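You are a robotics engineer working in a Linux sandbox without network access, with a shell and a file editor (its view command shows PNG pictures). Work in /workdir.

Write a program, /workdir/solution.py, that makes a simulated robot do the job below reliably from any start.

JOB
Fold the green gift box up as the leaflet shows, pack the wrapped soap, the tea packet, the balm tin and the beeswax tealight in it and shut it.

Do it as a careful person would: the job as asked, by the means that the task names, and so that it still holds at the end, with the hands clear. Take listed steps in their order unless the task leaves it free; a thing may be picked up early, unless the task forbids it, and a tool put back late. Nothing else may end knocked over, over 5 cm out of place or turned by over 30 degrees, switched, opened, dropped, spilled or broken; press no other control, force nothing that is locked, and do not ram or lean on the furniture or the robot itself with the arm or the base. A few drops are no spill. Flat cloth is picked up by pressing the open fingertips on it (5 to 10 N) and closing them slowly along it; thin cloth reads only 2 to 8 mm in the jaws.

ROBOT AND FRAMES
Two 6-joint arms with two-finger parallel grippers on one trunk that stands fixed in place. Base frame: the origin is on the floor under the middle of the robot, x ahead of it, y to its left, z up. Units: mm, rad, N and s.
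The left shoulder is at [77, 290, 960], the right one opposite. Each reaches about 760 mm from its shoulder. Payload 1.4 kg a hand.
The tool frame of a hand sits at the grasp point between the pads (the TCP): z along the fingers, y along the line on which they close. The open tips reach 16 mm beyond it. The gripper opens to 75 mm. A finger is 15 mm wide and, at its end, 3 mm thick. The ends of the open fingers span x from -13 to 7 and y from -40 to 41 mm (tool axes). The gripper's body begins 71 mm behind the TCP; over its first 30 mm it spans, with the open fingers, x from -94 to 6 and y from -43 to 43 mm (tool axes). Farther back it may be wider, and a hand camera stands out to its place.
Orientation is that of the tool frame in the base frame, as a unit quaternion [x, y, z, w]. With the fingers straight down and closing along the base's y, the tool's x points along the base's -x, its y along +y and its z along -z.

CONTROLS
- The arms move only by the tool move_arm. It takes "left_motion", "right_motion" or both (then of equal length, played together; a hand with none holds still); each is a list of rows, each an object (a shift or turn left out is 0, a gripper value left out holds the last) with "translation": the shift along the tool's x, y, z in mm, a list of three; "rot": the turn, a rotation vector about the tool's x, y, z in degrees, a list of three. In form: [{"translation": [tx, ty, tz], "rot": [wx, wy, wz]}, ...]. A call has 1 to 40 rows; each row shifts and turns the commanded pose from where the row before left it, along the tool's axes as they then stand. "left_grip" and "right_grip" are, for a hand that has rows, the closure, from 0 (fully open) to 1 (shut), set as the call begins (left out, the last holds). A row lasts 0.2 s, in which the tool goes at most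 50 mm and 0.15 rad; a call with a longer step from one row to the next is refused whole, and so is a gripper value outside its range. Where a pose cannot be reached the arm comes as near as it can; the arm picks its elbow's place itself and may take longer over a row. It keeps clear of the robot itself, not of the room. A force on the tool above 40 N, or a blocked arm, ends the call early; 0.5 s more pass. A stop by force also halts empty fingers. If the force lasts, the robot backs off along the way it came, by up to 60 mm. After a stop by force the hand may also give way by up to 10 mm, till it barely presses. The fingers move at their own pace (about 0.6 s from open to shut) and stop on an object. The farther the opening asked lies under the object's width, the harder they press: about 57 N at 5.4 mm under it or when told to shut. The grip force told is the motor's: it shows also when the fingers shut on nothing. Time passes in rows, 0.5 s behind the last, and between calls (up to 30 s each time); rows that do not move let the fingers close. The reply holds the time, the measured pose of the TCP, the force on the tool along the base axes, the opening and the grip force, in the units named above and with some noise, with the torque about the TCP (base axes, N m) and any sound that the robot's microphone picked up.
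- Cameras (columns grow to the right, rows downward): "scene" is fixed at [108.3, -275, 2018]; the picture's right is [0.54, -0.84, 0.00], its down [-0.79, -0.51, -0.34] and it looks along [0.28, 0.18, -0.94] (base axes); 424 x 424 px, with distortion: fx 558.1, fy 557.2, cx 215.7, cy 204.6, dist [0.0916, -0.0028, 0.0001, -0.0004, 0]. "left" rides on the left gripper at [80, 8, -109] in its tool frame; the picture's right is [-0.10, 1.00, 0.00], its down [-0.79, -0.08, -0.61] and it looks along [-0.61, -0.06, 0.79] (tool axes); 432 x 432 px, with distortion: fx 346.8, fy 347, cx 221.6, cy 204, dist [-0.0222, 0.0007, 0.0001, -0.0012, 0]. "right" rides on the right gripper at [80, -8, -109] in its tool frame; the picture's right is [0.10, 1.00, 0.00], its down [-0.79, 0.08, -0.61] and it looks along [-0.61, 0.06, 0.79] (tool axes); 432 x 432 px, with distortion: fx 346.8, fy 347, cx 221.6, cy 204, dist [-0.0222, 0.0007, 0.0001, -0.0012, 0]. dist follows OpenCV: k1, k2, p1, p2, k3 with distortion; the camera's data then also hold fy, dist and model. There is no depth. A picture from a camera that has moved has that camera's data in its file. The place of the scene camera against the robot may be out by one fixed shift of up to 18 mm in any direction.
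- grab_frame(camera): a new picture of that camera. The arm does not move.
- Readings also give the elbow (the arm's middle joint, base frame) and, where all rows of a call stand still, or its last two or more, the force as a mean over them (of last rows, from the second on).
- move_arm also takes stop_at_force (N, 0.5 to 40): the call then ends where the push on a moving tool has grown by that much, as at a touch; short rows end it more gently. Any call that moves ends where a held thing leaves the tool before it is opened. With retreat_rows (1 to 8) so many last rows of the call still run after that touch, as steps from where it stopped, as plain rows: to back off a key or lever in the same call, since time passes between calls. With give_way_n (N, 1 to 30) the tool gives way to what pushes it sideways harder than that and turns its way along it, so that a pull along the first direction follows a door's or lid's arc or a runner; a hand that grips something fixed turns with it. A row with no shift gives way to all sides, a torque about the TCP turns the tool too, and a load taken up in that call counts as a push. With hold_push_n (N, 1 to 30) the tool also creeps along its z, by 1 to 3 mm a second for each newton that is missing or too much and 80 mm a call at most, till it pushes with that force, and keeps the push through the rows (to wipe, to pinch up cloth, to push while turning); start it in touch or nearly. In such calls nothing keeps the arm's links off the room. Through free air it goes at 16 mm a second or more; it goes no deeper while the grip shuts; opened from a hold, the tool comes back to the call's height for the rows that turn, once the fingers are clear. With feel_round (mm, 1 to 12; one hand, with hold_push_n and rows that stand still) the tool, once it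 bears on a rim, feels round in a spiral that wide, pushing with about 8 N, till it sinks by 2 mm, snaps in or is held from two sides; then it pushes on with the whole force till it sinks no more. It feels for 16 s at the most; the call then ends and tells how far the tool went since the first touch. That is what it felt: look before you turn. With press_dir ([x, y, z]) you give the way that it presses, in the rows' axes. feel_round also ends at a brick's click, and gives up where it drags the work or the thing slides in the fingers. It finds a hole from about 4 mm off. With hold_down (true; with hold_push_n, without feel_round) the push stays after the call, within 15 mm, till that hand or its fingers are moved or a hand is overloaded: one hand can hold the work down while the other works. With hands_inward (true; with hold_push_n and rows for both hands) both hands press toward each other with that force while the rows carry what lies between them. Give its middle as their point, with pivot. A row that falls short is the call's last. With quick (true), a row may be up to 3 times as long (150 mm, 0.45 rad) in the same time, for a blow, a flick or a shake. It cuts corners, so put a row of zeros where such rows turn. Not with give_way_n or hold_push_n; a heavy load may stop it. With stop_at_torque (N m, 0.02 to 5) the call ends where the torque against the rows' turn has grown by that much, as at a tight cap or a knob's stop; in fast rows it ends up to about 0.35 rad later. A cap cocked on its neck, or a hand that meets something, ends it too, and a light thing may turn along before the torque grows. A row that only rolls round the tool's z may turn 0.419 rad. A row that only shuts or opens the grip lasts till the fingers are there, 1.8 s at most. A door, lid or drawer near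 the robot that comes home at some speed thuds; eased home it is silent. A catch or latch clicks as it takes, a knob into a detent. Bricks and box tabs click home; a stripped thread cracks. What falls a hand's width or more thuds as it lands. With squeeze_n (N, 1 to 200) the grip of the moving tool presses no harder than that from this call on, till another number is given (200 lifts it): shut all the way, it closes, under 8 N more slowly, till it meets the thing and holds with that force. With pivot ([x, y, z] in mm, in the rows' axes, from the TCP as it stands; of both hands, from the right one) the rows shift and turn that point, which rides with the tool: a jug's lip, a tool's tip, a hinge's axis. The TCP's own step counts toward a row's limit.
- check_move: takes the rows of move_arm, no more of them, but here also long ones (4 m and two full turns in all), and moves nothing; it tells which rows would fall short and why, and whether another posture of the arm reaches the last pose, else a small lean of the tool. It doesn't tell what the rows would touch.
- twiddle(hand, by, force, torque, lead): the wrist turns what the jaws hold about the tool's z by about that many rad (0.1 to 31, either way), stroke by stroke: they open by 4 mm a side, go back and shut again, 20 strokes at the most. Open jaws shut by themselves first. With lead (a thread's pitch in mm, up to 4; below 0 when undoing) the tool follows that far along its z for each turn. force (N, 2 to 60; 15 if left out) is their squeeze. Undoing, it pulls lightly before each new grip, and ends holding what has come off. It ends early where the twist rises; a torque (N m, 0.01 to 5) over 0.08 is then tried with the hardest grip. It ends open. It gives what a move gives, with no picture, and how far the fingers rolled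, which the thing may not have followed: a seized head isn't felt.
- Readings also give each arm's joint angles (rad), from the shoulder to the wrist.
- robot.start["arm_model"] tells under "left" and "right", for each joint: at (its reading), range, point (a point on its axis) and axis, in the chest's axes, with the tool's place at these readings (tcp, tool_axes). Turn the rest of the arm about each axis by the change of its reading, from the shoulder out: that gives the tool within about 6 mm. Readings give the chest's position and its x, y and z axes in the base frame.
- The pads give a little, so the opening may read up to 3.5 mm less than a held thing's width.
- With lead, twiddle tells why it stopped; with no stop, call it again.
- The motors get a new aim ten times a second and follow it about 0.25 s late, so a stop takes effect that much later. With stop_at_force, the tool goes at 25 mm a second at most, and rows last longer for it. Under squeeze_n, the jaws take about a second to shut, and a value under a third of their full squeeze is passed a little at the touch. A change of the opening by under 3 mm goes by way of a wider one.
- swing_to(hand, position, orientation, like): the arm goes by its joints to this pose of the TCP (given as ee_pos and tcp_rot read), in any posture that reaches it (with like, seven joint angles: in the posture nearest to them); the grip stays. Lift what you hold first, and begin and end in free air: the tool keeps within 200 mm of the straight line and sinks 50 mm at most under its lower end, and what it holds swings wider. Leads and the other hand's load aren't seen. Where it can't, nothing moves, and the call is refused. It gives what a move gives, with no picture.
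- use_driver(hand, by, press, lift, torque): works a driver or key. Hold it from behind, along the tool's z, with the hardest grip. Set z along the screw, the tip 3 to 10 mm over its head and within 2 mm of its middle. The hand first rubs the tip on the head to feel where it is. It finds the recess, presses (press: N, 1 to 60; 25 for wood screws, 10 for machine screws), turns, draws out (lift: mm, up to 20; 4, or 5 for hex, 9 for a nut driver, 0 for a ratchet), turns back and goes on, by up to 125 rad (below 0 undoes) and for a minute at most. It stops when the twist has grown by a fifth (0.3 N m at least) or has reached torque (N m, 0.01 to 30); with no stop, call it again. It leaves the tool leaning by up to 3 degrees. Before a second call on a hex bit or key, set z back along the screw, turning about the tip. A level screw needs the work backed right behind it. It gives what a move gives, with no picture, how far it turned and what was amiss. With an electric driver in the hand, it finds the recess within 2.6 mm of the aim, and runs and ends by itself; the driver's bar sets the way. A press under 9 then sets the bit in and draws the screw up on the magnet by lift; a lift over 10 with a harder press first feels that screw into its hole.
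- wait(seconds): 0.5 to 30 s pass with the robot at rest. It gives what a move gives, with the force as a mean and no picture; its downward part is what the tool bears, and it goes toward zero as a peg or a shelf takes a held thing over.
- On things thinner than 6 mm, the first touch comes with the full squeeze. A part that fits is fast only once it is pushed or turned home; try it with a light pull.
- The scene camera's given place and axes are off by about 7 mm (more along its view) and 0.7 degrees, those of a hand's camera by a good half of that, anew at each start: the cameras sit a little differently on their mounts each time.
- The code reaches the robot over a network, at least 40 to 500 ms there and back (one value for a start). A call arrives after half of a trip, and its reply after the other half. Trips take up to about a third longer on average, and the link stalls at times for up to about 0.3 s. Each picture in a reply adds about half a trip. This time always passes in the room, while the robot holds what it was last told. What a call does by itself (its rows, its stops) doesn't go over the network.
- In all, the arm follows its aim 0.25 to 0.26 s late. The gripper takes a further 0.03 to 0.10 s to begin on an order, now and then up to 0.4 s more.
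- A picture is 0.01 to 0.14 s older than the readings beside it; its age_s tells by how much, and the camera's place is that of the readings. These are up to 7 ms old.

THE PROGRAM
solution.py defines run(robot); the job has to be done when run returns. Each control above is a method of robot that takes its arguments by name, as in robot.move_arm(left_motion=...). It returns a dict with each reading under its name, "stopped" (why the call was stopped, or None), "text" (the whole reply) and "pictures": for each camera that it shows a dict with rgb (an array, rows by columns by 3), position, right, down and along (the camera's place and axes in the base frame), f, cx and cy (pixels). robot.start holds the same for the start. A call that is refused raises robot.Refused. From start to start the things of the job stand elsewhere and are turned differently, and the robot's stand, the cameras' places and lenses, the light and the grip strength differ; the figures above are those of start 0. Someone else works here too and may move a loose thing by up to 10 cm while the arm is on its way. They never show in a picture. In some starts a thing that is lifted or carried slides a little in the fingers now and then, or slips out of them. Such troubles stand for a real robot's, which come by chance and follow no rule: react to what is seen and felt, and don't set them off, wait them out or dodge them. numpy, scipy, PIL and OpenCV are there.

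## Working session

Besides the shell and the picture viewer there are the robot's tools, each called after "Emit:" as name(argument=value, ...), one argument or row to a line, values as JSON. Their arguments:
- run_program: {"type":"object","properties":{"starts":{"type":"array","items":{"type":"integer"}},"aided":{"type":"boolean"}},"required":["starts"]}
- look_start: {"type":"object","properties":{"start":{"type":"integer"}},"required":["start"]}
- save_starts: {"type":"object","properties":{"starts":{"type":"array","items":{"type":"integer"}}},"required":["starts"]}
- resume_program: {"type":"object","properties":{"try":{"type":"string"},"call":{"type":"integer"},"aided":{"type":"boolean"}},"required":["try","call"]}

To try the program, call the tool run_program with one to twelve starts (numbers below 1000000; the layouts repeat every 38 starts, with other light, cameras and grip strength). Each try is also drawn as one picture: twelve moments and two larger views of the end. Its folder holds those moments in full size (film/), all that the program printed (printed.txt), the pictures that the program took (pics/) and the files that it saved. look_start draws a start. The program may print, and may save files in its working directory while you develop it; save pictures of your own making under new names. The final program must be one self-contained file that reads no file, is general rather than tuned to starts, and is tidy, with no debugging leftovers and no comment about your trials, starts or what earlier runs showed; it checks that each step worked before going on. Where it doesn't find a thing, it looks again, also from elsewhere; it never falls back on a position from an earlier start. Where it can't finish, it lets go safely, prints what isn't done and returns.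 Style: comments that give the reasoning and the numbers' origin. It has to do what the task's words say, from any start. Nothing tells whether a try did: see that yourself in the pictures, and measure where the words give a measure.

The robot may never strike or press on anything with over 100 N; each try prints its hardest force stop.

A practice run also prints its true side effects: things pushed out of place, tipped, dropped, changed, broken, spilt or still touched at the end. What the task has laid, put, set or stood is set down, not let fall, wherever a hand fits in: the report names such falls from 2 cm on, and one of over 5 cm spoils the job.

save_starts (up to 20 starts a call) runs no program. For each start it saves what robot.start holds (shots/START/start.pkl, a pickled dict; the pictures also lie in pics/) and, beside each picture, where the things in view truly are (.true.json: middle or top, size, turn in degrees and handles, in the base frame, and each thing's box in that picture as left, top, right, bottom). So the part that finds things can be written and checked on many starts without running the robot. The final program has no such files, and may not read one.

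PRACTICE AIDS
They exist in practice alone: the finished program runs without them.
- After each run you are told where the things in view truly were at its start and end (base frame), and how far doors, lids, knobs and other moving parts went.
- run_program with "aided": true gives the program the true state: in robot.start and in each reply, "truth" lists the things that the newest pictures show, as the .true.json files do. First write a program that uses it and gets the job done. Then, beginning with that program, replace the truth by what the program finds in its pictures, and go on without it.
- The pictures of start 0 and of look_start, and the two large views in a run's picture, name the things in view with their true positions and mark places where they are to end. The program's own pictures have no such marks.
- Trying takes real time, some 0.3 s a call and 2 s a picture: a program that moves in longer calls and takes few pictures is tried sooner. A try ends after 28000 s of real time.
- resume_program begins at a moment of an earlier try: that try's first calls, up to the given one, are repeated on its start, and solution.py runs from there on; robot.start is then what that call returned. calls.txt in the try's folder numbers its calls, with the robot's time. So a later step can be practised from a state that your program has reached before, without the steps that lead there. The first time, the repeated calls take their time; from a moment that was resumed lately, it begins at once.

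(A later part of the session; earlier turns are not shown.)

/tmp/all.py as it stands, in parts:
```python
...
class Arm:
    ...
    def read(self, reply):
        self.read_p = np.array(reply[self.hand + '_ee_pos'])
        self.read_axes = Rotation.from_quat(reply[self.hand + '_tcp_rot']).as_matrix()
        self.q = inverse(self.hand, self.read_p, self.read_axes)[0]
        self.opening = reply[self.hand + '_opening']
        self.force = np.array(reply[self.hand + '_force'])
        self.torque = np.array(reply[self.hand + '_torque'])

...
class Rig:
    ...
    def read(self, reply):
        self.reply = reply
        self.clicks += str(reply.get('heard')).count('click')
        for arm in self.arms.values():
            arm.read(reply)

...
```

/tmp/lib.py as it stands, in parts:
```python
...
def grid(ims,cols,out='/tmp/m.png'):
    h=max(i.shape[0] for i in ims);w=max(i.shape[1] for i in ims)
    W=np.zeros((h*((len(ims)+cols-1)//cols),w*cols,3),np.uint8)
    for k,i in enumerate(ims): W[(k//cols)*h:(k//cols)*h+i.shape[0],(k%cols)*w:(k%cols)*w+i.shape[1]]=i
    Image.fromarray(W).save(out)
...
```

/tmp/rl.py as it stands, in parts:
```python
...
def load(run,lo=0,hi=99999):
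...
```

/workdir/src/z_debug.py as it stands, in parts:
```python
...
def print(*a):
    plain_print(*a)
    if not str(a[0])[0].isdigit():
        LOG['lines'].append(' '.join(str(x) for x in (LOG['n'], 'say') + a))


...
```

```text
truly, parts that move: green gift box back wall turns from 90 (shut) to 0 (open) degrees: -0 at the start, -3.2 to 90.5 on the way, 87.6 at the end; green gift box left back ear turns from 90 (shut) to 0 (open) degrees: 0 at the start, -73.6 to 161.4 on the way, 89.4 at the end; green gift box left side turns from 90 (shut) to 0 (open) degrees: 0 at the start, 0 to 159.4 on the way, 89.8 at the end; green gift box lid turns from 90 (shut) to 0 (open) degrees: -0 at the start, -1 to 95.4 on the way, 95.3 at the end; green gift box left lid wing turns from 90 (shut) to 0 (open) degrees: 0 at the start, 0 to 165 on the way, 91.7 at the end; green gift box right back ear turns from 90 (shut) to 0 (open) degrees: 0 at the start, -76.1 to 156.8 on the way, 89.5 at the end; green gift box right side turns from 90 (shut) to 0 (open) degrees: 0 at the start, 0 to 160.2 on the way, 90.1 at the end; green gift box right lid wing turns from 90 (shut) to 0 (open) degrees: 0 at the start, 0 to 172 on the way, 98.3 at the end
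The box is folded, packed and shut.
763 end front 89 top 86 inner 93 back 88 lid 95 flap 84 side+ 90 side- 90 front ear+ 90 front ear- 90 back ear+ 90 back ear- 89 wing+ 98 wing- 92 cpu 103

start 212: the program ran to its end; ended at 980 s after 499 calls; force stops 0; side effects: none; picture: runs/068_start212/film.png
truly, at the start (base frame, mm): green gift box middle [457.0, -177.0, 731.0], turned 179.0 degrees; wrapped soap middle [563.0, 52.0, 739.0], turned 122.0 degrees; green gift box inside top [457.0, -179.0, 733.0], turned 179.0 degrees; tea packet middle [625.0, 171.0, 739.0], turned 108.0 degrees; balm tin middle [424.0, 65.0, 739.0], turned -155.0 degrees; beeswax tealight middle [515.0, 133.0, 738.0], turned -33.0 degrees; mould tube middle [402.0, 445.0, 772.0], turned -90.0 degrees; mould tube middle [402.0, 370.0, 772.0], turned -90.0 degrees; mould tube middle [487.0, 445.0, 772.0], turned -90.0 degrees; pouring pan middle [372.0, 650.0, 737.0], turned -90.0 degrees; mould tube middle [487.0, 370.0, 772.0], turned -90.0 degrees; green gift box right side middle [346.0, -175.0, 731.0], turned to -0.0 degrees (shut 90.0, open 0.0); green gift box right front ear middle [348.0, -80.0, 731.0], turned to -0.0 degrees (shut 90.0, open 0.0); wick bar middle [452.0, 650.0, 736.0], turned -90.0 degrees; green gift box right back ear middle [345.0, -269.0, 731.0], turned to 0.0 degrees (shut 90.0, open 0.0); green gift box front wall middle [459.0, -83.0, 731.0], turned to -0.0 degrees (shut 90.0, open 0.0)
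truly, at the end (base frame, mm): green gift box middle [412.0, -123.0, 732.0], turned -164.0 degrees; wrapped soap middle [631.0, 250.0, 739.0], turned 180.0 degrees; green gift box inside top [412.0, -124.0, 733.0], turned -164.0 degrees; tea packet middle [625.0, 171.0, 739.0], turned 108.0 degrees; balm tin middle [525.0, 284.0, 739.0], turned 65.0 degrees; beeswax tealight middle [629.0, 75.0, 738.0], turned 7.0 degrees; mould tube middle [402.0, 370.0, 772.0], turned -90.0 degrees; green gift box right lid wing middle [368.0, -329.0, 732.0], turned to 0.8 degrees (shut 90.0, open 0.0); mould tube middle [402.0, 445.0, 772.0], turned -90.0 degrees; green gift box right back ear middle [374.0, -203.0, 756.0], turned to 89.2 degrees (shut 90.0, open 0.0); mould tube middle [487.0, 370.0, 772.0], turned -90.0 degrees; green gift box right side middle [329.0, -147.0, 756.0], turned to 90.4 degrees (shut 90.0, open 0.0); green gift box lid middle [463.0, -298.0, 731.0], turned to 0.1 degrees (shut 90.0, open 0.0); mould tube middle [487.0, 445.0, 772.0], turned -90.0 degrees; green gift box back wall middle [438.0, -213.0, 732.0], turned to -0.0 degrees (shut 90.0, open 0.0); green gift box lid flap middle [487.0, -378.0, 732.0], turned to 0.6 degrees (shut 90.0, open 0.0)
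truly, parts that move: green gift box right side turns from 90 (shut) to 0 (open) degrees: -0 at the start, -0 to 159.6 on the way, 90.4 at the end; green gift box right front ear turns from 90 (shut) to 0 (open) degrees: -0 at the start, -73.2 to 162 on the way, 89.3 at the end; green gift box right back ear turns from 90 (shut) to 0 (open) degrees: 0 at the start, -73.2 to 161.2 on the way, 89.2 at the end; green gift box front wall turns from 90 (shut) to 0 (open) degrees: -0 at the start, -0.6 to 11.4 on the way, 0.2 at the end; green gift box right lid wing turns from 90 (shut) to 0 (open) degrees: 0 at the start, 0 to 0.9 on the way, 0.8 at the end; green gift box lid turns from 90 (shut) to 0 (open) degrees: -0 at the start, -0.1 to 3.7 on the way, 0.1 at the end; green gift box lid flap turns from 90 (shut) to 0 (open) degrees: 0 at the start, 0 to 0.8 on the way, 0.6 at the end; green gift box back wall turns from 90 (shut) to 0 (open) degrees: -0 at the start, -6.2 to 1.3 on the way, -0 at the end
Not done: the top does not stay folded
499 end side+ 90 side- 84 front ear+ 89 front ear- 88 back ear+ 89 back ear- 89 cpu 53
```

```bash
cd /workdir; tail -32 runs/068_start196/lines.txt | cut -c1-220; echo; cat runs/068_start215/lines.txt | cut -c1-220
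```

```text
503   confirm 0.82 [ 1.1 -0.   0. ] -0.0 57
509   rock -3 op 63.2 pin [-5.3  3.9 -4.5] | flap 1
510   rock -3 op 63.2 pin [-5.4  4.2 -4.5] | flap 1
511   rock 22 op 56.7 pin [-4.8  6.2 -2.1] | flap 36
512   rock 22 op 69.9 pin [-5.4  7.1 -1.6] | flap 13
513   rock -3 op 70.3 pin [-3.4  9.  -3.6] | flap 13
514   rock -3 op 55.2 pin [-2.1  7.5 -3.5] | flap 13
515   rock -3 op 54.8 pin [-3.5  7.7 -4.7] | flap 13
516   rock 28 op 37.0 pin [-3.6 15.4 -1.5] | flap 43
517   rock 28 op 69.0 pin [-4.3 15.7 -1.6] | flap 21
521 box 0.79 [ 537. -153.] 30 flap 19 | off [-9.  4.] 0 top=84 inner=95
521   state 519 cpu 70
521 plan Overfold flap 13 ('left', (0, 1, 0, -10), ((0, 130, 3.0), 131))
523   confirm 0.82 [ 0.4 -0.3  0. ] 0.1 56
528   push 65 [-1.1  4.6 -3.3] | flap 54
529   push 100 [-1.1  3.   0.5] | flap 91
534   push 114 [-1.7 -0.9 -0.8] | flap 114
539 box 0.78 [ 537. -153.] 31 flap 62 | off [-9.  4.] 1 top=84 inner=95
539   state 537 cpu 71
539 plan StandBack back -17 ('left', (1, 0), ((-20, -5, 3.0), 73))
539 best place [ 477. -150.] 15 -7 value -8 of 239 49
539 shift ((13.5), 'right', (0, 1, -15), None) to [ 477. -150.  730.] 14.999999999999996
541   confirm 0.86 [ 0.5 -0.2  0. ] 0.0 79
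552 box 0.87 [ 476. -150.] 15  | off [-10.   3.] -0 top=85 flap=64
552 plan StandBack back -8 ('left', (1, 0), ((-20, -5, 3.0), 198))
554   confirm 0.61 [-0.6  2.7  0. ] -0.3 188
561   lifted | back 35 lid 14 flap 68
563   behind | back 12 lid 14 flap 64
567   up | back 91 lid 14 flap 64
572 box 0.64 [ 478. -153.] 14 back 23 lid 38 wing+ 105 wing- 82 | off [-8.  3.] -0 back=42 lid=0 flap=64 wing+=96 wing-=88
572   state 570 cpu 77
572 end front 89 top 85 inner 94 back 42 flap 64 side+ 89 side- 90 front ear+ 90 front ear- 90 back ear+ 90 back ear- 90 wing+ 96 wing- 88 cpu 77

15 coarse [ 545. -230.  730.] 20 410940
42 calibrated 0.80 22
42   gift soap 22 ['0.76+0.75', '0.40+0.00', '0.37+0.00'] [451.5 232.5 730. ] 94 | ([462.0, 228.0, 739.0], -86.0)
42   gift tea packet 22 ['0.39+-0.00', '0.42+0.00', '0.19+0.01', '0.40+0.00'] None None | ([555.0, 109.0, 739.0], -144.0)
42   gift tealight 22 ['0.29+-0.05', '0.48+0.38', '0.12+-0.00', '0.25+-0.01'] [661.  -1. 730.] 0 | ([667.0, -5.0, 738.0], -14.0)
42   gift balm tin 22 ['0.46+0.38', '0.23+-0.02'] [567. 205. 730.] 0 | ([575.0, 200.0, 739.0], 27.0)
57   gift tea packet 10 ['0.42+-0.00', '0.41+-0.04', '0.32+-0.00', '0.29+-0.00'] None None | ([555.0, 109.0, 739.0], -144.0)
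73   gift tea packet 10 ['0.42+-0.04', '0.44+-0.01', '0.30+-0.00', '0.30+-0.00'] None None | ([555.0, 109.0, 739.0], -144.0)
88   gift tea packet 10 ['0.37+-0.27', '0.39+-0.02', '0.35+-0.00', '0.21+-0.00'] None None | ([555.0, 109.0, 739.0], -144.0)
88 say Not done: the tea packet was not found
89 end  cpu 23
```

```bash
cd /workdir; grep -n "plan Lever wing" runs/068_start207/lines.txt | head -1; awk '$1>=300' runs/068_start207/lines.txt | cut -c1-200 | grep -v "state\|route"
```

```text
119:311 plan Lever wing+ 2 ('left', (0, 1, 0), None)
300   drawn 15.4 11 N z 16 | front 89 top 75 inner 95
301   opened | front 89 top 76 inner 94
303   squeezed 8.3 50 N | front 90 top 72 inner 108
304   drawn 8.9 22 N z 15 | front 90 top 73 inner 107
305   heard: click, click
305   drawn 9.2 10 N z 14 | front 90 top 84 inner 97
306   opened | front 89 top 84 inner 95
311 box 0.80 [390. -92.] 27  | off [2. 5.] 0 top=84 inner=95
311 plan Lever wing+ 2 ('left', (0, 1, 0), None)
313   confirm 0.65 [0.2 1.4 0. ] -0.1 68
319   rock -3 op 61.1 pin [ 3.  -1.8  1.3] | wing+ 0
320   rock -3 op 61.0 pin [ 2.9 -1.8  1.1] | wing+ 0
321   rock 22 op 56.6 pin [ 2.2 -1.5  0.9] | wing+ 37
322   rock 22 op 69.0 pin [ 2.3 -1.7  1.2] | wing+ 14
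323   rock -3 op 69.5 pin [ 4.2 -1.5  0.4] | wing+ 14
324   rock -3 op 58.7 pin [ 5.4 -0.7  1. ] | wing+ 14
325   rock -3 op 58.1 pin [ 5.3 -1.1  1.3] | wing+ 14
326   rock 28 op 48.5 pin [ 6.2 -1.4  1.3] | wing+ 58
327   rock 28 op 69.6 pin [11.1 -2.   1. ] | wing+ 26
331 box 0.81 [392. -93.] 28 wing+ 25 | off [3. 5.] 0 top=84 inner=95 back ear-=91
331 plan Overfold wing+ -40 (None, None, None)
331 best place [ 497. -150.] 30 8 value 41 of 196 122
331 shift ((13.5), 'right', (0, 1, -15), None) to [ 497. -150.  730.] 29.999999999999993
333   confirm 0.86 [-0.4  0.5  0. ] 0.2 94
345 box 0.77 [ 496. -149.] 30  | off [4. 5.] 1 top=85
345 plan Overfold wing+ 8 ('left', (0, 1, -30, -20), ((-32, 195, 3.0), 64))
347   confirm 0.68 [0.6 0.6 0. ] 0.1 158
354   push 65 [ 1.7  1.4 -7.2] | wing+ 54
356   push 100 [ 4.4  1.3 -4.1] | wing+ 85
358   push 130 [14.9 -1.2 -4.7] | wing+ 93
363   push 158 [24.1 -4.   0.4] | wing+ 92
368 box 0.84 [ 495. -149.] 30 wing+ 51 | off [4. 5.] 1 top=85 back ear-=91 wing-=0
368 plan Overfold wing+ 8 ('left', (-15, 1, -30, -20), ((-32, 195, 3.0), 64))
370   confirm 0.63 [0.1 0.  0. ] 0.2 148
375   push 65 [ -6.2   9.  -13.7] | wing+ 66
377   push 100 [  3.6   8.8 -13.6] | wing+ 83
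379   push 130 [ 13.4   6.2 -10.4] | wing+ 86
384   push 162 [22.4  1.8 -3.1] | wing+ 90
389 box 0.84 [ 491. -154.] 30 wing+ 52 | off [4. 5.] 1 top=85 back ear-=91 wing-=0
389 plan Overfold wing+ 7 ('left', (15, 1, -30, -20), ((-32, 165, 3.0), 64))
391   confirm 0.62 [-0.2  0.4  0. ] 0.3 154
395   push 65 [ -3.1   5.2 -12.6] | wing+ 66
397   push 100 [ 4.1  3.6 -9. ] | wing+ 85
399   push 130 [14.5  3.4 -7. ] | wing+ 91
404   push 166 [23.5 -1.5 -0.7] | wing+ 93
410 box 0.81 [ 490. -156.] 30 wing+ 55 | off [5. 5.] 1 
410 plan Overfold wing+ 2 ('left', (-15, 1, -30, -20), ((-32, 195, 3.0), 64))
413   confirm 0.60 [-0.4  0.1  0. ] -0.3 155
419   push 65 [ -4.8   5.3 -13.2] | wing+ 63
421   push 100 [  2.    6.2 -12.3] | wing+ 83
423   push 130 [ 14.8   5.6 -10. ] | wing+ 87
428   push 166 [23.4  0.9 -2.2] | wing+ 92
434 box 0.80 [ 487. -158.] 29 wing+ 53 | off [4. 4.] 0 
434 plan Overfold wing+ 2 ('left', (15, 1, -30, -20), ((-32, 165, 3.0), 64))
437   confirm 0.64 [-0.1  0.5  0. ] 0.3 162
444   push 65 [ -6.4   8.9 -15.4] | wing+ 70
446   push 100 [ 3.7  5.6 -9.3] | wing+ 85
448   push 130 [14.9  5.7 -7.6] | wing+ 92
453   push 166 [24.7 -0.5 -0.1] | wing+ 93
459 box 0.79 [ 485. -159.] 29 wing+ 53 | off [3. 5.] 0 
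459 plan Overfold wing+ 2 ('left', (0, 1, -30, -20), ((-32, 195, 3.0), 64))
462   confirm 0.60 [ 0.5 -0.1  0. ] 0.2 162
469   push 65 [ -3.6   4.2 -11.1] | wing+ 64
471   push 100 [ 2.8  4.4 -8.4] | wing+ 85
473   push 130 [15.4  4.  -6.7] | wing+ 91
478   push 166 [23.5 -1.9 -1. ] | wing+ 93
484 box 0.79 [ 483. -161.] 29 wing+ 53 | off [4. 5.] 0 
484 say Not done: the wing+ does not stay folded
485 end front 89 top 85 inner 94 side+ 89 side- 90 front ear+ 90 front ear- 90 back ear+ 90 back ear- 91 wing+ 53 cpu 58
```

```bash
cd /workdir; awk '$1>=215' runs/068_start212/lines.txt | cut -c1-200 | grep -v "state\|route" | head -130
```

```text
215   push 155 [-2.8 -1.6  2.1] | side- 144
221 box 0.86 [360. 103.] 186 side- 84 front ear- -5 back ear- -9 | off [-6.  1.] 0 lid=-0
221 plan FoldEar front ear+ -7 ('left', (-1, 24, 10), ((0, 220, 3.0), 48))
224   confirm 0.56 [-1.1 -1.   0. ] 0.0 80
239   swung | front ear+ 160 side+ 88
245 box 0.94 [359. 103.] 186 side+ 86 front ear+ 88 | off [-6.  2.] 0 
245 plan FoldEar front ear- 6 ('left', (1, 12, -10), ((0, 170, 3.0), 53))
247   confirm 0.72 [-0.4  1.   0. ] -0.2 181
260   swung | front ear- 160 side- 88
266 box 0.79 [359. 103.] 186 side- 84 front ear- 88 | off [-6.  3.] 0 
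266 plan FoldEar back ear+ -11 ('right', (-1, 0, 25), ((0, -95, 3.0), 79))
266 best place [ 403. -100.] 195 3 value 38 of 123 92
266 shift ((14.0), 'right', ((-45, 150, 3.0), 31), ((-45, -95, 3.0), 19)) to [ 403. -100.  730.] 195.0
268   confirm 0.86 [-0.2 -0.6  0. ] -0.2 77
270   drag 0.26 [0.  3.9] [-3.6 -2.6]
271   drag 0.53 [-1.2  1.4] [-3.1 -5.6]
272   drag 0.79 [-0.4  1.1] [-1.3 -0.8]
273   drag 1.00 [-2.4  3.4] [-2.5  4. ]
277 box 0.93 [ 405. -123.] 193 side- 79 | off [-5.  1.] 0 
277 shift ((14.0), 'right', ((45, 190, 3.0), 29), ((-45, -95, 3.0), 24)) to [ 403. -100.  730.] 195.0
279   confirm 0.87 [-0.3 -1.1  0. ] 0.3 87
281   drag 1.00 [-1.3 -1. ] [ 1.5 -0.1]
285 box 0.92 [ 403. -100.] 196  | off [-6.  2.] -0 
285 plan FoldEar back ear+ 3 ('right', (-1, -12, -10), ((0, -95, 3.0), 19))
288   confirm 0.81 [-1.7  0.1  0. ] 0.1 101
301   swung | back ear+ 161 side+ 86
307 box 0.94 [406. -98.] 198 side+ 86 back ear+ 91 | off [-5.  2.] 0 
307 plan FoldEar back ear- 6 ('right', (1, 12, -10), ((0, -95, 3.0), 259))
309   confirm 0.60 [2.5 0.4 0. ] -0.0 185
324   swung | back ear- 161 side- 87
330 box 0.89 [ 405. -102.] 196 side- 84 back ear- 91 | off [-5.  2.] -0 
330 plan Overfold top 9 ('left', (0, 1, -15, -3), ((0, 140, 3.0), 7))
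332   confirm 0.84 [ 0.  -0.2  0. ] -0.6 69
337   edge -3.1 lifted [55.2 13.5] True | front 3 top 2 inner 2 top 2
338   edge -3.1 lifted [45.3 40.3] True | front 10 top 12 inner 12 top 12
339   edge -3.1 lifted [44.6 39.9] True | front 10 top 12 inner 12 top 12
340   edge -3.1 lifted [43.8 39.9] True | front 10 top 12 inner 12 top 12
341   edge -3.1 lifted [43.9 38.1] True | front 9 top 13 inner 12 top 13
342   edge -3.1 lifted [44.  37.1] True | front 8 top 13 inner 12 top 13
346   push 65 [-5.5  9.8  2.1] | top -0
348   push 100 [ 1.  14.4  5.4] | top -0
350   push 130 [ 5.5  8.  -0.1] | top -0
355   push 155 [0.5 4.2 1.4] | top -0
360 box 0.89 [ 405. -106.] 196 front 0 top -2 | off [-4.  1.] -1 
360 plan Overfold top 7 ('left', (0, 1, -30, -3), ((0, 140, 3.0), 38))
362   confirm 0.79 [-0.2 -0.9  0. ] -0.4 76
367   edge -3.8 lifted [55.2 15.7] True | front 3 top 2 inner 2 top 2
368   edge -3.8 lifted [-10.5  57. ] True | front -0 top -0 inner -0 top -0
371   push 65 [-10.2  44.6  18.4] | top -0
373   push 100 [ 0.  13.   4.5] | top -0
375   push 130 [ 3.6  5.  -2.2] | top -0
380   push 159 [ 3.2 -1.4 -2.5] | top -0
385 box 0.89 [ 405. -106.] 197 front 1 top -3 | off [-4.  1.] 1 
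385 plan Overfold top 2 ('left', (0, 1, -30, 4), ((0, 140, 3.0), 30))
387   confirm 0.78 [ 1.4 -0.5  0. ] -0.4 72
392   edge -3.2 lifted [55.9 13.3] True | front 3 top 2 inner 2 top 2
393   edge -3.2 lifted [45.7 38.9] True | front 11 top 11 inner 10 top 11
394   edge -3.2 lifted [44.7 38.8] True | front 11 top 11 inner 10 top 11
395   edge -3.2 lifted [42.6 37.8] True | front 11 top 11 inner 10 top 11
396   edge -3.2 lifted [41.6 36. ] True | front 10 top 11 inner 10 top 11
397   edge -3.2 lifted [41.1 34.2] True | front 9 top 11 inner 10 top 11
403   push 65 [-10.7  39.9  12.4] | top 0
405   push 100 [-0.6 12.7  2.4] | top 0
407   push 130 [ 5.3  7.8 -1.8] | top 0
412   push 163 [2.9 9.1 2.8] | top 0
417 box 0.89 [ 403. -113.] 198 front -1 top 5 inner -4 | off [-5.  2.] 1 top=0 inner=0
417 plan Overfold top 0 ('left', (0, 1, -30, 10), ((0, 140, 3.0), 35))
419   confirm 0.80 [ 1.  -0.4  0. ] -0.4 72
424   edge -3.2 lifted [55.6 13.3] True | front 3 top 2 inner 2 top 2
425   edge -3.2 lifted [-8.8 51.8] True | front -0 top -0 inner -0 top -0
430   push 65 [ -5.3 -13.4   0. ] | top 10
432   push 100 [ 3.8 16.6  2. ] | top -1
434   push 130 [10.7 11.3 -2.1] | top -1
439   push 163 [-4.6  5.5  3.8] | top -0
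444 box 0.89 [ 407. -119.] 197 front 0 top 1 | off [-4.  3.] 1 
444 plan Overfold top 1 ('left', (0, 1, -30, -10), ((0, 140, 3.0), 43))
446   confirm 0.80 [ 0.5 -0.5  0. ] -0.3 76
451   edge -4.2 lifted [55.6 15.4] True | front 3 top 2 inner 1 top 2
452   edge -4.2 lifted [-15.6  62.4] True | front -0 top 1 inner 1 top 1
455   push 65 [-7.  25.1 12.5] | top -0
457   push 100 [ 0.5 18.2  8.9] | top -0
459   push 130 [ 5.1  7.6 -0.1] | top -0
464   push 163 [ 2.8  1.2 -0.9] | top -0
469 box 0.90 [ 407. -120.] 197 front -1 top -0 | off [-4.  2.] 1 
469 plan Overfold top 0 ('left', (0, 1, -30, -3), ((0, 140, 3.0), 41))
471   confirm 0.79 [ 0.1 -1.2  0. ] -0.1 72
477   edge -4.7 lifted [55.3 15. ] True | front 3 top 2 inner 2 top 2
478   edge -4.7 lifted [-12.6  58.5] True | front -0 top -0 inner -0 top -0
484   push 65 [-9.2 39.2 16.8] | top -0
486   push 100 [-0.2 13.2  6.5] | top -0
488   push 130 [3.1 5.9 2. ] | top -0
493   push 163 [ 2.7  0.4 -1.2] | top -0
498 box 0.89 [ 407. -120.] 197 front 0 top -2 | off [-5.  3.] 1 
498 say Not done: the top does not stay folded
499 end side+ 90 side- 84 front ear+ 89 front ear- 88 back ear+ 89 back ear- 89 cpu 53
```

```bash
cd /workdir; for r in runs/06[678]_start*; do echo "== $r"; awk '/plan Overfold top/{p=1} /plan Overfold front|plan RollIn/{p=0} p' $r/lines.txt | grep "plan Overfold top\|edge\|box 0\|say" | sed 's/front \([-0-9]*\) top \([-0-9]*\) inner \([-0-9]*\) top.*/\1,\2,\3/; s/ *edge/e/; s/lifted //; s/| off.*//' | cut -d' ' -f2- | tr '\n' ';' | cut -c1-620; echo; done
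```

```text
== runs/066_start107
plan Overfold top 11 ('right', (0, -1, 15, -3), ((0, 140, 3.0), 52));-4.5 [53.2 20.3] True | 7,7,6;-4.5 [24.7 47.4] True | 0,55,15;box 0.89 [ 358. -167.] -2 front 1 top 86 inner -1 ;

== runs/066_start111
plan Overfold top 11 ('right', (0, -1, 15, -3), ((0, 140, 3.0), 52));-4.5 [53.5 15.6] True | 5,4,4;-4.5 [29.6 44.8] True | -0,46,15;box 0.86 [ 363. -158.] -3 front 1 top 85 inner -3 ;

== runs/066_start138
plan Overfold top 10 ('right', (0, -1, 15, -3), ((0, 140, 3.0), 51));-5.0 [51.4 16.7] True | 6,5,5;-5.0 [23.7 43.9] True | 0,45,15;box 0.85 [ 432. -191.] 17 front 1 top 83 inner -3 ;

== runs/066_start76
plan Overfold top 10 ('right', (0, -1, 30, -3), ((0, 140, 3.0), 35));-4.0 [53.3 13.3] True | 5,4,3;-4.0 [27.2 44.5] True | -0,50,15;box 0.92 [ 435. -194.] 17 front 1 top 93 inner -4 ;

== runs/066_start77
plan Overfold top 10 ('right', (0, -1, 30, -3), ((0, 140, 3.0), 11));-4.5 [54.6 15.9] True | 4,4,3;-4.5 [-6.5 47.3] True | -0,-1,-1;box 0.78 [408.  16.] 0 front -1 top -3 ;plan Overfold top 7 ('right', (0, -1, 15, -3), ((0, 95, 3.0), 49));1.2 [50.3 11.6] True | 4,2,2;1.2 [40.8 36.7] True | 8,13,12;1.2 [39.3 38.6] True | 9,14,13;1.2 [38.1 39.5] True | 8,15,14;1.2 [38.1 39.3] True | 8,16,14;1.2 [37.6 38.2] True | 7,16,14;box 0.89 [409.  19.] -0 front 1 top 90 ;

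== runs/066_start79
plan Overfold top 10 ('right', (0, -1, 15, -3), ((0, 140, 3.0), 16));-3.7 [54.2 15.8] True | 5,4,4;-3.7 [-3.4 42.2] False | -0,-1,-0;-4.2 [54.  16.6] True | 4,5,4;-4.2 [-6.9 41.4] False | -0,-0,-0;-4.3 [54.1 17. ] True | 5,5,4;-4.3 [-5.8 41.6] False | -0,-0,-0;say Trouble: the fingers slip off thee of the top;box 0.88 [394.  -4.] 9 front 0 top -0 ;plan Overfold top 7 ('right', (0, -1, 30, -3), ((0, 95, 3.0), 2));-4.8 [54.1 17.1] True | 5,4,4;-4.8 [-1.5 41.3] False | -0,-0,-0;-5.0 [52.7 16.9] True | 5,4,4;-5.0 [-7.1 44.9] False | -0,-0,-0;-5.0 [53.  15.7] True | 4,3,3;-5.0 [-1.9 40.5] False | -0,-0,-0;say Trouble:

== runs/066_start81
plan Overfold top -40 (None, None, None);box 0.92 [440. -91.] 17  ;plan Overfold top 10 ('right', (0, -1, 30, -3), ((0, 95, 3.0), 5));-4.0 [53.7 16.8] True | 5,5,4;-4.0 [28.4 45.5] True | -0,46,15;box 0.86 [439. -88.] 17 front 1 top 95 inner -4 ;

== runs/066_start83
plan Overfold top 10 ('right', (0, -1, 15, -3), ((0, 140, 3.0), 55));-5.0 [53.  12.9] True | 5,5,4;-5.0 [26.8 45.1] True | -0,49,15;box 0.88 [ 446. -197.] 22 front 0 top 95 inner -6 ;

== runs/066_start84
plan Overfold top 10 ('right', (0, -1, 15, -3), ((0, 140, 3.0), 40));-4.7 [52.7 13.6] True | 5,3,3;-4.7 [37.1 40.2] True | 11,15,14;-4.7 [30.7 40.5] True | 11,14,14;-4.7 [30.5 40.5] True | 11,15,14;-4.7 [29.6 41.9] True | 11,16,14;box 0.92 [ 434. -179.] 19 front 1 top 86 inner -2 ;

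== runs/066_start87
plan Overfold top 10 ('left', (0, 1, -30, -3), ((0, 140, 3.0), 4));-4.8 [55.5 12.2] True | 3,2,2;-4.8 [46.7 35. ] True | 9,11,10;-4.8 [45.9 34.9] True | 9,11,10;-4.8 [45.4 34.1] True | 9,11,10;-4.8 [45.4 32.8] True | 8,11,10;-4.8 [45.3 30.3] True | 7,11,10;box 0.87 [ 422. -100.] 193 front 0 top 88 ;

== runs/066_start89
plan Overfold top 11 ('right', (0, -1, 15, -3), ((0, 95, 3.0), 54));-5.0 [53.4 18.7] True | 6,5,4;-5.0 [30.9 47.1] True | 2,44,15;box 0.82 [ 360. -165.] -5 front 2 top 88 ;

== runs/066_start90
plan Overfold top -40 (None, None, None);box 0.92 [406. -85.] 16  ;plan Overfold top 11 ('right', (0, -1, 15, -3), ((0, 95, 3.0), 57));-4.2 [54.4 14.1] True | 5,4,3;-4.2 [38.2 43.6] True | 6,29,15;-4.2 [28.2 47.2] True | -0,49,15;box 0.89 [405. -84.] 16 front 1 top 89 ;

== runs/067_start154
plan Overfold top 12 ('right', (0, -1, 15, -3), ((0, 95, 3.0), 48));-4.5 [53.4 12.2] True | 5,4,3;-4.5 [38.7 41. ] True | 11,17,14;-4.5 [37.4 41.7] True | 10,20,14;-4.5 [30.2 42. ] True | 1,41,14;box 0.87 [ 415. -123.] 35 front 2 top 79 ;

== runs/067_start155
plan Overfold top 10 ('right', (0, -1, 30, -3), ((0, 95, 3.0), 16));-4.2 [54.  15.3] True | 5,5,4;-4.2 [32.7 43.6] True | -0,45,15;-4.2 [26.4 47.5] True | -0,53,15;box 0.91 [392.  -6.] 11 front 1 top 88 ;

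== runs/067_start156
plan Overfold top -40 (None, None, None);box 0.82 [410. -98.] 361  ;plan Overfold top 11 ('right', (0, -1, 15, -3), ((0, 95, 3.0), 59));-3.4 [53.9 16.6] True | 5,4,4;-3.4 [38.5 43.4] True | 6,27,14;-3.4 [29.6 46.3] True | 1,46,14;box 0.85 [409. -96.] 361 front 0 top 87 inner -1 ;

== runs/067_start158
plan Overfold top 9 ('right', (0, -1, 15, -3), ((0, 95, 3.0), 2));-5.0 [54.8 12.9] True | 4,3,3;-5.0 [-8.  38.7] False | -0,-0,-0;-5.0 [54.  15.1] True | 4,3,3;-5.0 [-8.5 38.3] False | -0,-0,-0;-5.0 [54.3 10.8] True | 3,3,2;-5.0 [45.  35.5] True | 8,13,12;-5.0 [-10.   37.6] False | -0,-0,-0;say Trouble: the fingers slip off thee of the top;box 0.89 [432.  47.] 15 front 1 top -2 ;plan Overfold top 6 ('right', (0, -1, 30, -3), ((0, 95, 3.0), 45));-5.0 [54.8 13.4] True | 4,3,3;-5.0 [-6.1 37.1] False | -0,-1,-0;-5.0 [53.9 10.5] True | 3,2,2;-5.0 [42.8 31. ] True | 8,10,9;-5.0 [40.7 31. ] True | 8,10,9;-5.0 [-6.4 32. 

== runs/067_start161
plan Overfold top 10 ('right', (0, -1, 15, -3), ((0, 140, 3.0), 49));-4.8 [53.9 17.1] True | 4,5,4;-4.8 [-5.7 46. ] False | -0,-0,-0;-5.0 [53.4 18.1] True | 4,5,5;-5.0 [-5.7 46.5] False | -0,-0,0;-4.9 [53.6 17.2] True | 4,4,4;-4.9 [-5.  45.1] False | -0,-0,-0;say Trouble: the fingers slip off thee of the top;box 0.82 [387. -34.] 2 front -0 top -2 ;plan Overfold top 7 ('right', (0, -1, 30, -3), ((0, 95, 3.0), 49));-4.4 [53.1 19.8] True | 5,6,5;-4.4 [-6.9 49.9] True | -0,0,0;box 0.80 [387. -33.] 2 front -1 top -0 ;plan Overfold top 2 ('right', (0, -1, 30, 4), ((0, 140, 3.0), 40));-4.4 [52.7 20.4] True | 5,6,5;-4.4 

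== runs/067_start162
plan Overfold top 9 ('right', (0, -1, 30, -3), ((0, 95, 3.0), 57));-4.5 [53.4 16.2] True | 6,5,5;-4.5 [29.6 45.6] True | 2,43,15;box 0.85 [ 379. -155.] 1 front 1 top 87 ;

== runs/067_start164
plan Overfold top 11 ('right', (0, -1, 15, -3), ((0, 140, 3.0), 16));-4.1 [53.4 18.6] True | 7,6,5;-4.1 [25.1 47.1] True | -0,53,15;box 0.81 [ 374. -166.] -4 front 1 top 89 inner -2 ;

== runs/067_start167
plan Overfold top 8 ('right', (0, -1, 30, -3), ((0, 95, 3.0), 57));-2.3 [48.9 11.2] True | 5,4,3;-2.3 [36.6 41.2] True | 12,16,14;-2.3 [35.1 42.7] True | 12,18,14;-2.3 [26.1 42.9] True | 0,44,15;box 0.89 [ 446. -135.] 394 front 0 top 93 inner -4 ;

== runs/067_start176
plan Overfold top 11 ('right', (0, -1, 15, -3), ((0, 95, 3.0), 2));-4.0 [53.2 18.1] True | 6,5,5;-4.0 [28.  48.3] True | 3,45,15;box 0.80 [ 403. -199.] -1 front 0 top 90 inner -5 ;

== runs/067_start177

== runs/067_start179
plan Overfold top 10 ('right', (0, -1, 15, -3), ((0, 140, 3.0), 6));-3.7 [53.  11.1] True | 4,3,3;-3.7 [33.4 38.4] True | 11,13,12;-3.7 [33.1 38.3] True | 11,14,12;-3.7 [32.7 39. ] True | 11,14,13;-3.7 [31.2 40.6] True | 11,15,14;-3.7 [30.2 42.4] True | 11,18,14;box 0.89 [ 429. -153.] 30 front 1 top 87 inner -3 ;

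== runs/067_start181
plan Overfold top 10 ('right', (0, -1, 30, -3), ((0, 95, 3.0), 57));3.0 [48.1 12. ] True | 3,2,2;3.0 [35.2 41.4] True | 10,14,13;3.0 [32.7 44.3] True | 10,16,14;3.0 [26.  46.6] True | 4,34,15;box 0.87 [ 384. -148.] 6 front 0 top 89 inner -2 ;

== runs/068_start190
plan Overfold top 10 ('right', (0, -1, 15, -3), ((0, 140, 3.0), 57));-4.9 [52.7 16.5] True | 6,5,4;-4.9 [27.9 44.9] True | -0,49,15;box 0.89 [ 416. -203.] 12 front 1 top 90 inner -3 ;

== runs/068_start191
plan Overfold top 9 ('right', (0, -1, 15, -3), ((0, 140, 3.0), 10));-4.1 [54.7 13.2] True | 4,3,2;-4.1 [42.3 41.6] True | 9,16,14;-4.1 [34.1 43.9] True | 1,39,15;-4.1 [23.9 49.7] True | -0,53,15;box 0.82 [462. -65.] 13 front 0 top 91 inner -3 ;

== runs/068_start196
plan Overfold top 10 ('right', (0, -1, 15, -3), ((0, 140, 3.0), 23));-3.9 [53.  13.7] True | 5,3,3;-3.9 [39.2 41.4] True | 10,18,14;-3.9 [29.7 43.2] True | 0,44,15;box 0.92 [ 423. -152.] 17 front 1 top 88 inner -3 ;

== runs/068_start206
plan Overfold top 10 ('right', (0, -1, 15, -3), ((0, 140, 3.0), 57));-5.0 [53.4 18.1] True | 6,5,5;-5.0 [27.7 45.7] True | -0,50,15;box 0.87 [ 420. -201.] 17 front 1 top 91 inner -5 ;

== runs/068_start207
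plan Overfold top 10 ('right', (0, -1, 30, -3), ((0, 95, 3.0), 54));-4.4 [53.1 17.1] True | 6,5,5;-4.4 [24.4 48.2] True | -0,54,15;box 0.86 [396. -98.] 29 front 1 top 94 inner -3 ;

== runs/068_start208
plan Overfold top 10 ('right', (0, -1, 30, -3), ((0, 95, 3.0), 54));-5.0 [54.3 14.1] True | 5,4,4;-5.0 [41.7 41.7] True | 9,20,14;-5.0 [25.7 48. ] True | -0,53,14;box 0.92 [475. -48.] 376 front 1 top 87 ;box 0.88 [ 429. -103.] 374  ;box 0.92 [ 430. -103.] 375 side+ 83 back ear+ 92 ;

== runs/068_start209
plan Overfold top 10 ('right', (0, -1, 30, -3), ((0, 140, 3.0), 16));-3.0 [53.4 20.5] True | 6,6,5;-3.0 [24.1 49.9] True | -0,54,15;box 0.85 [ 393. -111.] 13 front 0 top 91 inner -4 ;

== runs/068_start210
plan Overfold top 10 ('right', (0, -1, 15, -3), ((0, 140, 3.0), 51));-4.0 [54.2 13.3] True | 5,4,3;-4.0 [41.3 42. ] True | 10,18,14;-4.0 [30.5 44.8] True | -0,46,15;box 0.88 [ 443. -203.] 376 front 0 top 92 inner -4 ;

== runs/068_start211
plan Overfold top 10 ('right', (0, -1, 30, -3), ((0, 95, 3.0), 54));-4.7 [53.7 15.8] True | 5,5,4;-4.7 [37.3 44.6] True | 8,28,14;-4.7 [24.7 48.1] True | -0,53,14;box 0.85 [ 442. -108.] 16 front 1 top 91 ;

== runs/068_start212
plan Overfold top 9 ('left', (0, 1, -15, -3), ((0, 140, 3.0), 7));-3.1 [55.2 13.5] True | 3,2,2;-3.1 [45.3 40.3] True | 10,12,12;-3.1 [44.6 39.9] True | 10,12,12;-3.1 [43.8 39.9] True | 10,12,12;-3.1 [43.9 38.1] True | 9,13,12;-3.1 [44.  37.1] True | 8,13,12;box 0.89 [ 405. -106.] 196 front 0 top -2 ;plan Overfold top 7 ('left', (0, 1, -30, -3), ((0, 140, 3.0), 38));-3.8 [55.2 15.7] True | 3,2,2;-3.8 [-10.5  57. ] True | -0,-0,-0;box 0.89 [ 405. -106.] 197 front 1 top -3 ;plan Overfold top 2 ('left', (0, 1, -30, 4), ((0, 140, 3.0), 30));-3.2 [55.9 13.3] True | 3,2,2;-3.2 [45.7 38.9] True | 11,11,10;-3.2 [44.7 38.

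== runs/068_start214
plan Overfold top 10 ('right', (0, -1, 15, -3), ((0, 95, 3.0), 57));-4.4 [53.1 16.7] True | 5,5,4;-4.4 [33.  43.6] True | 1,40,15;-4.4 [25.5 48.2] True | -0,51,15;box 0.89 [ 434. -193.] 15 front 0 top 92 inner -5 ;

== runs/068_start215
```

```bash
cd /workdir; cat > /tmp/a215.py <<'EOF'
exec(open('/tmp/lib.py').read())
import glob
F=sorted(glob.glob('/workdir/runs/068_start215/pics/*.png'))
print(len(F))
L=pickle.load(open('/workdir/runs/068_start215/log.pkl','rb'));print(L.keys(),L['states'].keys())
ims=[]
for f in F[3:]:
    j=json.load(open(f[:-3]+'json'));im=np.array(Image.open(f).convert('RGB'))
    d=np.array([555,109,745.])-j['position'];z=d@j['along'];x=d@j['right']/z*347+j['cx'];y=d@j['down']/z*347+j['cy']
    if 30<x<400 and 30<y<400:
        x,y=int(x),int(y);ims.append(cv2.resize(np.pad(im,((70,70),(70,70),(0,0)))[y:y+140,x:x+140],None,fx=1.5,fy=1.5))
grid(ims[:18],6)
EOF
python3 /tmp/a215.py
```

```text
55
dict_keys(['n', 'move', 'snaps', 'states', 'fits', 'truth', 't0', 'lines', 'moves', 'tail']) dict_keys([])
```

View /tmp/m.png

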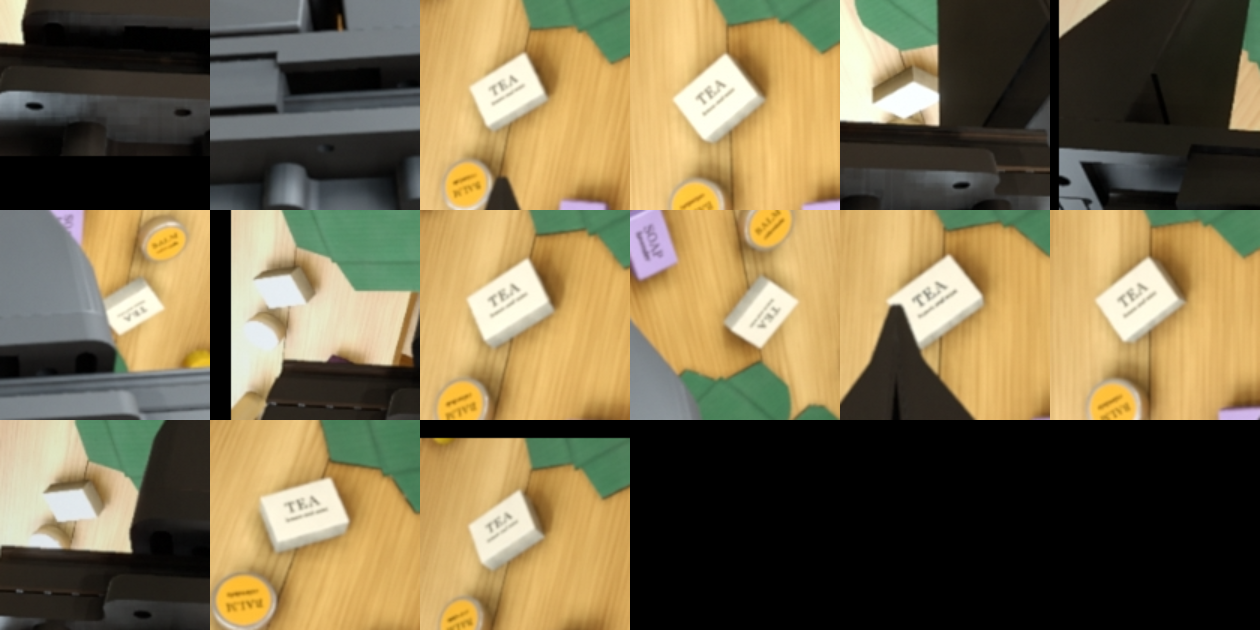

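```bash
cd /workdir; ls -t /tmp/*.py | head -30; sed -n 60,172p src/z_debug.py; sed -n 1,135p src/d_see.py
```

```text
/tmp/a215.py
/tmp/all.py
/tmp/e4.py
/tmp/ut2.py
/tmp/e3.py
/tmp/ut.py
/tmp/e2.py
/tmp/e1.py
/tmp/hv2.py
/tmp/dry.py
/tmp/hv.py
/tmp/rt.py
/tmp/gr.py
/tmp/joint.py
/tmp/rival.py
/tmp/cal.py
/tmp/t5.py
/tmp/t4.py
/tmp/t3.py
/tmp/t2.py
/tmp/t1.py
/tmp/st.py
/tmp/e6.py
/tmp/ds.py
/tmp/e5.py
/tmp/tfit.py
/tmp/slide.py
/tmp/sides.py
/tmp/ed.py
/tmp/lk.py
    shown = [n for n in CREASES if n in rig.expected or abs(box.angles[n] - rig.box.angles[n]) > 4]
    dbg('box %.2f' % share, box.p[:2].round(), '%.0f' % box.yaw, ' '.join('%s %.0f' % (n, box.angles[n]) for n in shown), '|', err)


def dbg_route(hand, lack, gaps, stops):
    if lack > 6:
        dbg('  route', hand, 'lacks %.0f' % lack, gaps[:, 0].round(), gaps.min(1).round(), gaps[:, -1].round())


def dbg_state(rig):
    return dict(n=LOG['move'], errors={h: a.errors.copy() for h, a in rig.arms.items()}, cams={h: {k: v for k, v in vars(c).items() if k != 'arm'} for h, c in rig.cameras.items()},
                room=(rig.room.near, rig.room.right, rig.room.heights.astype(np.int16)), box=rig.box and box_state(rig.box), gifts={n: (g.p, g.yaw) for n, g in rig.gifts.items()}, tried=dict(rig.tried))


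def dbg_save(rig):
    LOG['states'][LOG['move']] = dbg_state(rig)
    dbg('  state', LOG['move'], 'cpu %.0f' % (time.process_time() - LOG['t0']))
    dbg_dump()


def dbg_dump():
    pickle.dump(LOG, open('log.pkl', 'wb'))
    open('lines.txt', 'w').write('\n'.join(LOG['lines']) + '\n')


def dbg_restore(robot, S):
    rig = Rig.__new__(Rig)
    rig.robot, rig.reply, rig.arms, rig.cameras = robot, robot.start, {h: Arm(h, robot.start) for h in HANDS}, {}
    for h in HANDS:
        rig.arms[h].errors = S['errors'][h]
        rig.cameras[h] = Camera.__new__(Camera)
        vars(rig.cameras[h]).update(S['cams'][h], arm=rig.arms[h])
    rig.room = Room()
    rig.room.near, rig.room.right = S['room'][:2]
    rig.room.set_heights(S['room'][2].astype(float))
    rig._box, rig.gifts, rig.tried, rig.expected = box_from(S['box']), {n: Gift(n, *g) for n, g in S['gifts'].items()}, Counter(S['tried']), {}
    rig.clicks = 0
    return rig


class Spy:
    def __init__(self, robot):
        self.robot, self.start, self.Refused = robot, robot.start, robot.Refused

    def __getattr__(self, name):
        def call(**k):
            r = getattr(self.robot, name)(**k)
            LOG['n'] += 1
            if name != 'grab_frame':
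                LOG['move'] = LOG['n']
                LOG['moves'].append((LOG['n'], {k: v for k, v in r.items() if k not in ('pictures', 'truth', 'text')}))
            LOG['truth'].update({TRUE.get(n, n): t for t in r.get('truth', []) for n in [t['name'].replace('green gift box ', '')]})
            for x in r['text'].split('\n'):
                if 'heard' in x or 'out of reach' in x:
                    dbg('  ' + x[:150])
            if r.get('stopped'):
                dbg('stopped', r['stopped'][:120])
            return r
        return call


plain_snap, plain_run = Rig.snap, run


def spy_snap(rig, hand, held=()):
    view = plain_snap(rig, hand, held)
    LOG['snaps'].append(dict(n=LOG['n'], hand=hand, opening=view.opening, play=view.play, in_the_way=view.in_the_way, truth=dict(LOG['truth'])))
    return view


Rig.snap = spy_snap


def run(robot):
    robot = Spy(robot)
    try:
        if RESUME:
            import base64, zlib
            S = pickle.loads(zlib.decompress(base64.b64decode(RESUME)))
            LOG['n'] = LOG['move'] = S['n']
            rig = dbg_restore(robot, S)
            rig.recover_commands(HANDS)
            try:
                do_job(rig)
                print('done')
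            except GiveUp as e:
                print('Not done', e)
                rig.let_go()
            rig.travel(HOME)
        else:
            plain_run(robot)
    except StopHere:
        pass
    finally:
        dbg('end', truth_angles(), 'cpu %.0f' % (time.process_time() - LOG['t0']))
        dbg_dump()


class StopHere(Exception):
    pass


plain_advance = advance


def advance(rig):
    LOG['steps'] = LOG.get('steps', 0) + 1
    LOG['same'] = LOG.get('same', 0) + 1 if LOG.get('tried') == dict(rig.tried) else 0
    LOG['tried'] = dict(rig.tried)
    if LOG['steps'] > MAX_STEPS or LOG['same'] > 1 or rig.reply.get('t', 0) > 2500 and not RESUME:
        dbg_save(rig)
        raise StopHere
    return plain_advance(rig)
# ---------------------------------------------------------------- seeing the box

def camera_pose(picture):
    axes = np.column_stack([picture['right'], picture['down'], picture['along']])
    return np.array(picture['position'], float), Rotation.from_matrix(axes).as_matrix()


def sample(image, pixels, border=cv2.BORDER_REPLICATE):
    return cv2.remap(image, pixels.astype(np.float32), None, cv2.INTER_LINEAR, borderMode=border)


def twist(point, axis):
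    """A turn about an axis through a point, as the speed of the origin and the spin."""
    return np.r_[cross(point, axis), axis]


def slides_and_turns(point, axes):
    return [np.r_[axis, ZERO] for axis in axes.T] + [twist(point, axis) for axis in axes.T]


class Camera:
    """A hand camera: its lens, and its seat on the hand."""

    def __init__(self, arm, picture):
        self.arm = arm
        self.focus = np.array([picture['f'], picture.get('fy', picture['f'])])
        self.centre = np.array([picture['cx'], picture['cy']])
        self.size = np.array(picture['rgb'].shape[1::-1])
        position, axes = camera_pose(picture)
        self.given = arm.read_axes.T @ (position - arm.read_p), arm.read_axes.T @ axes

    def seat(self, slack=0):
        """The camera's true place and axes in the tool frame."""
        errors = self.arm.errors[12:] + slack
        return self.given[0] + errors[:3], turn(errors[3:]) @ self.given[1]

    def pixels(self, local):
        return local[..., :2] / np.maximum(local[..., 2:], 1) * self.focus + self.centre

    def within(self, pixels):
        return ((pixels > 2) & (pixels < self.size - 3)).all(-1)

    def hand_mask(self, opening):
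        """Pixels that the camera's own hand may cover."""
        place, axes = self.seat()
        mask = np.zeros(self.size[::-1], np.uint8)
        solids = [list(product((-80, 8), (-55, 55), (-58, -75)))]
        # A finger's corners as x, thickness and z; it is straight on the camera's side.
        for k, part in product((1, -1), ([(6, 3, 16), (-4, 3, 16), (6, 7, -14), (-30, 7, -14)],
                                         [(6, 7, -14), (-30, 7, -14), (8, 26, -60), (-70, 26, -60)])):
            solids.append([(x, k * (opening / 2 + y), z) for x, thick, z in part for y in (0, thick)])
        for solid in solids:
            cv2.fillConvexPoly(mask, cv2.convexHull(self.pixels((solid - place) @ axes).astype(np.int32)), 1)
        rim = 13 if self.arm.errors.any() else 41  # wide until the camera's seat is known
        return cv2.dilate(mask, cv2.getStructuringElement(cv2.MORPH_ELLIPSE, (rim, rim)))


class View:
    """A picture, freed of distortion, with the arm's state when it was taken."""

    def __init__(self, camera, picture, in_the_way):
        self.camera, self.arm, self.in_the_way = camera, camera.arm, in_the_way
        self.opening, self.play = self.arm.opening, self.arm.lean_on_play()
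        lens = np.vstack([np.c_[np.diag(camera.focus), camera.centre], EZ])
        rgb = cv2.undistort(np.ascontiguousarray(picture['rgb']), lens, np.array(picture.get('dist', [0.0] * 5)))
        self.rgb = rgb.astype(np.float32)
        position, axes = camera_pose(picture)
        tool = axes @ camera.given[1].T
        self.q = inverse(self.arm.hand, position - tool @ camera.given[0], tool)[0]
        self.slack = np.zeros(6)  # what the calibration leaves unexplained in this one picture
        # Green over red is about +0.3 on the card, 0 on the robot and -0.2 on wood, in sun or shade.
        red, green = self.rgb[..., 0], self.rgb[..., 1]
        self.excess = green - red
        self.greenness = cv2.GaussianBlur(self.excess / (green + red + 20), (0, 0), 0.6)
        self.place()
        self.mask()

    def place(self):
        """Set the camera's pose from the calibration as it now stands."""
        self.tool_p, self.tool, self.joints, self.joint_axes = self.arm.true(self.q, self.play)
        place, axes = self.camera.seat(self.slack)
        self.p, self.axes = self.tool_p + self.tool @ place, self.tool @ axes

    def mask(self, gifts=()):
        """Mark what the robot hides, and where it or a gift may stand in front of the card."""
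        self.hidden = self.camera.hand_mask(self.opening)
        for ball in self.in_the_way:
            depth = (ball[:3] - self.p) @ self.axes[:, 2]
            if depth > ball[3] + 20:
                size = (ball[3] * 1.3 + 12) * self.camera.focus[0] / depth
                cv2.circle(self.hidden, self.project(ball[:3]).astype(int).tolist(), int(size), 1, -1)
        covered = self.hidden.copy()
        for gift in gifts:
            corners = gift.corners(5)
            if ((corners - self.p) @ self.axes[:, 2]).min() > 20:
                cv2.fillConvexPoly(covered, cv2.convexHull(self.project(corners).astype(np.int32)), 1)
        self.covered = covered.astype(np.float32)
        self.unknown = self.covered * (self.greenness < 0.14)

    def project(self, points):
        return self.camera.pixels((points - self.p) @ self.axes)

    def rays(self, pixels):
        flat = (pixels - self.camera.centre) / self.camera.focus
        return np.concatenate([flat, np.ones_like(flat[..., :1])], -1) @ self.axes.T

    def feet(self, points, height=0.0):
        """Where the lines of sight through points meet a level plane."""
        rays = points - self.p
        return self.p + rays * (TABLE + height - self.p[2]) / np.minimum(rays[..., 2:], -1e-3)

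    def shows(self, pixels):
        return (sample(self.hidden, pixels) == 0) & self.camera.within(pixels)

    def gains(self, points, normals):
        """How far points move along directions in the picture (px) with a twist."""
        local = (points - self.p) @ self.axes
        gain = normals * self.camera.focus / local[:, 2:]
        gain = np.c_[gain, -(gain * local[:, :2]).sum(1) / local[:, 2]] @ self.axes.T
        return np.c_[gain, np.cross(points, gain)]

    def seen(self, pixels):
        """+1 where the picture is green, -1 where it is not, 0 where it cannot tell."""
        vote = np.clip((self.greenness - 0.12) / 0.08, -1, 1) * (1 - self.unknown)
        return sample(vote, pixels, cv2.BORDER_CONSTANT)

    def error_twists(self):
        """How the camera moves with each of the arm's 18 errors."""
        return np.array([twist(p, a) for p, a in zip(self.joints, self.joint_axes)]
                        + slides_and_turns(self.joints[0], np.eye(3)) + slides_and_turns(self.p, self.tool))

    def edges(self, box, reach, names=NAMES):
        """Look for the box's green edges within reach (px) of where the model has them.

        Gives, for each edge point that should show: its panel, how far off it
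```

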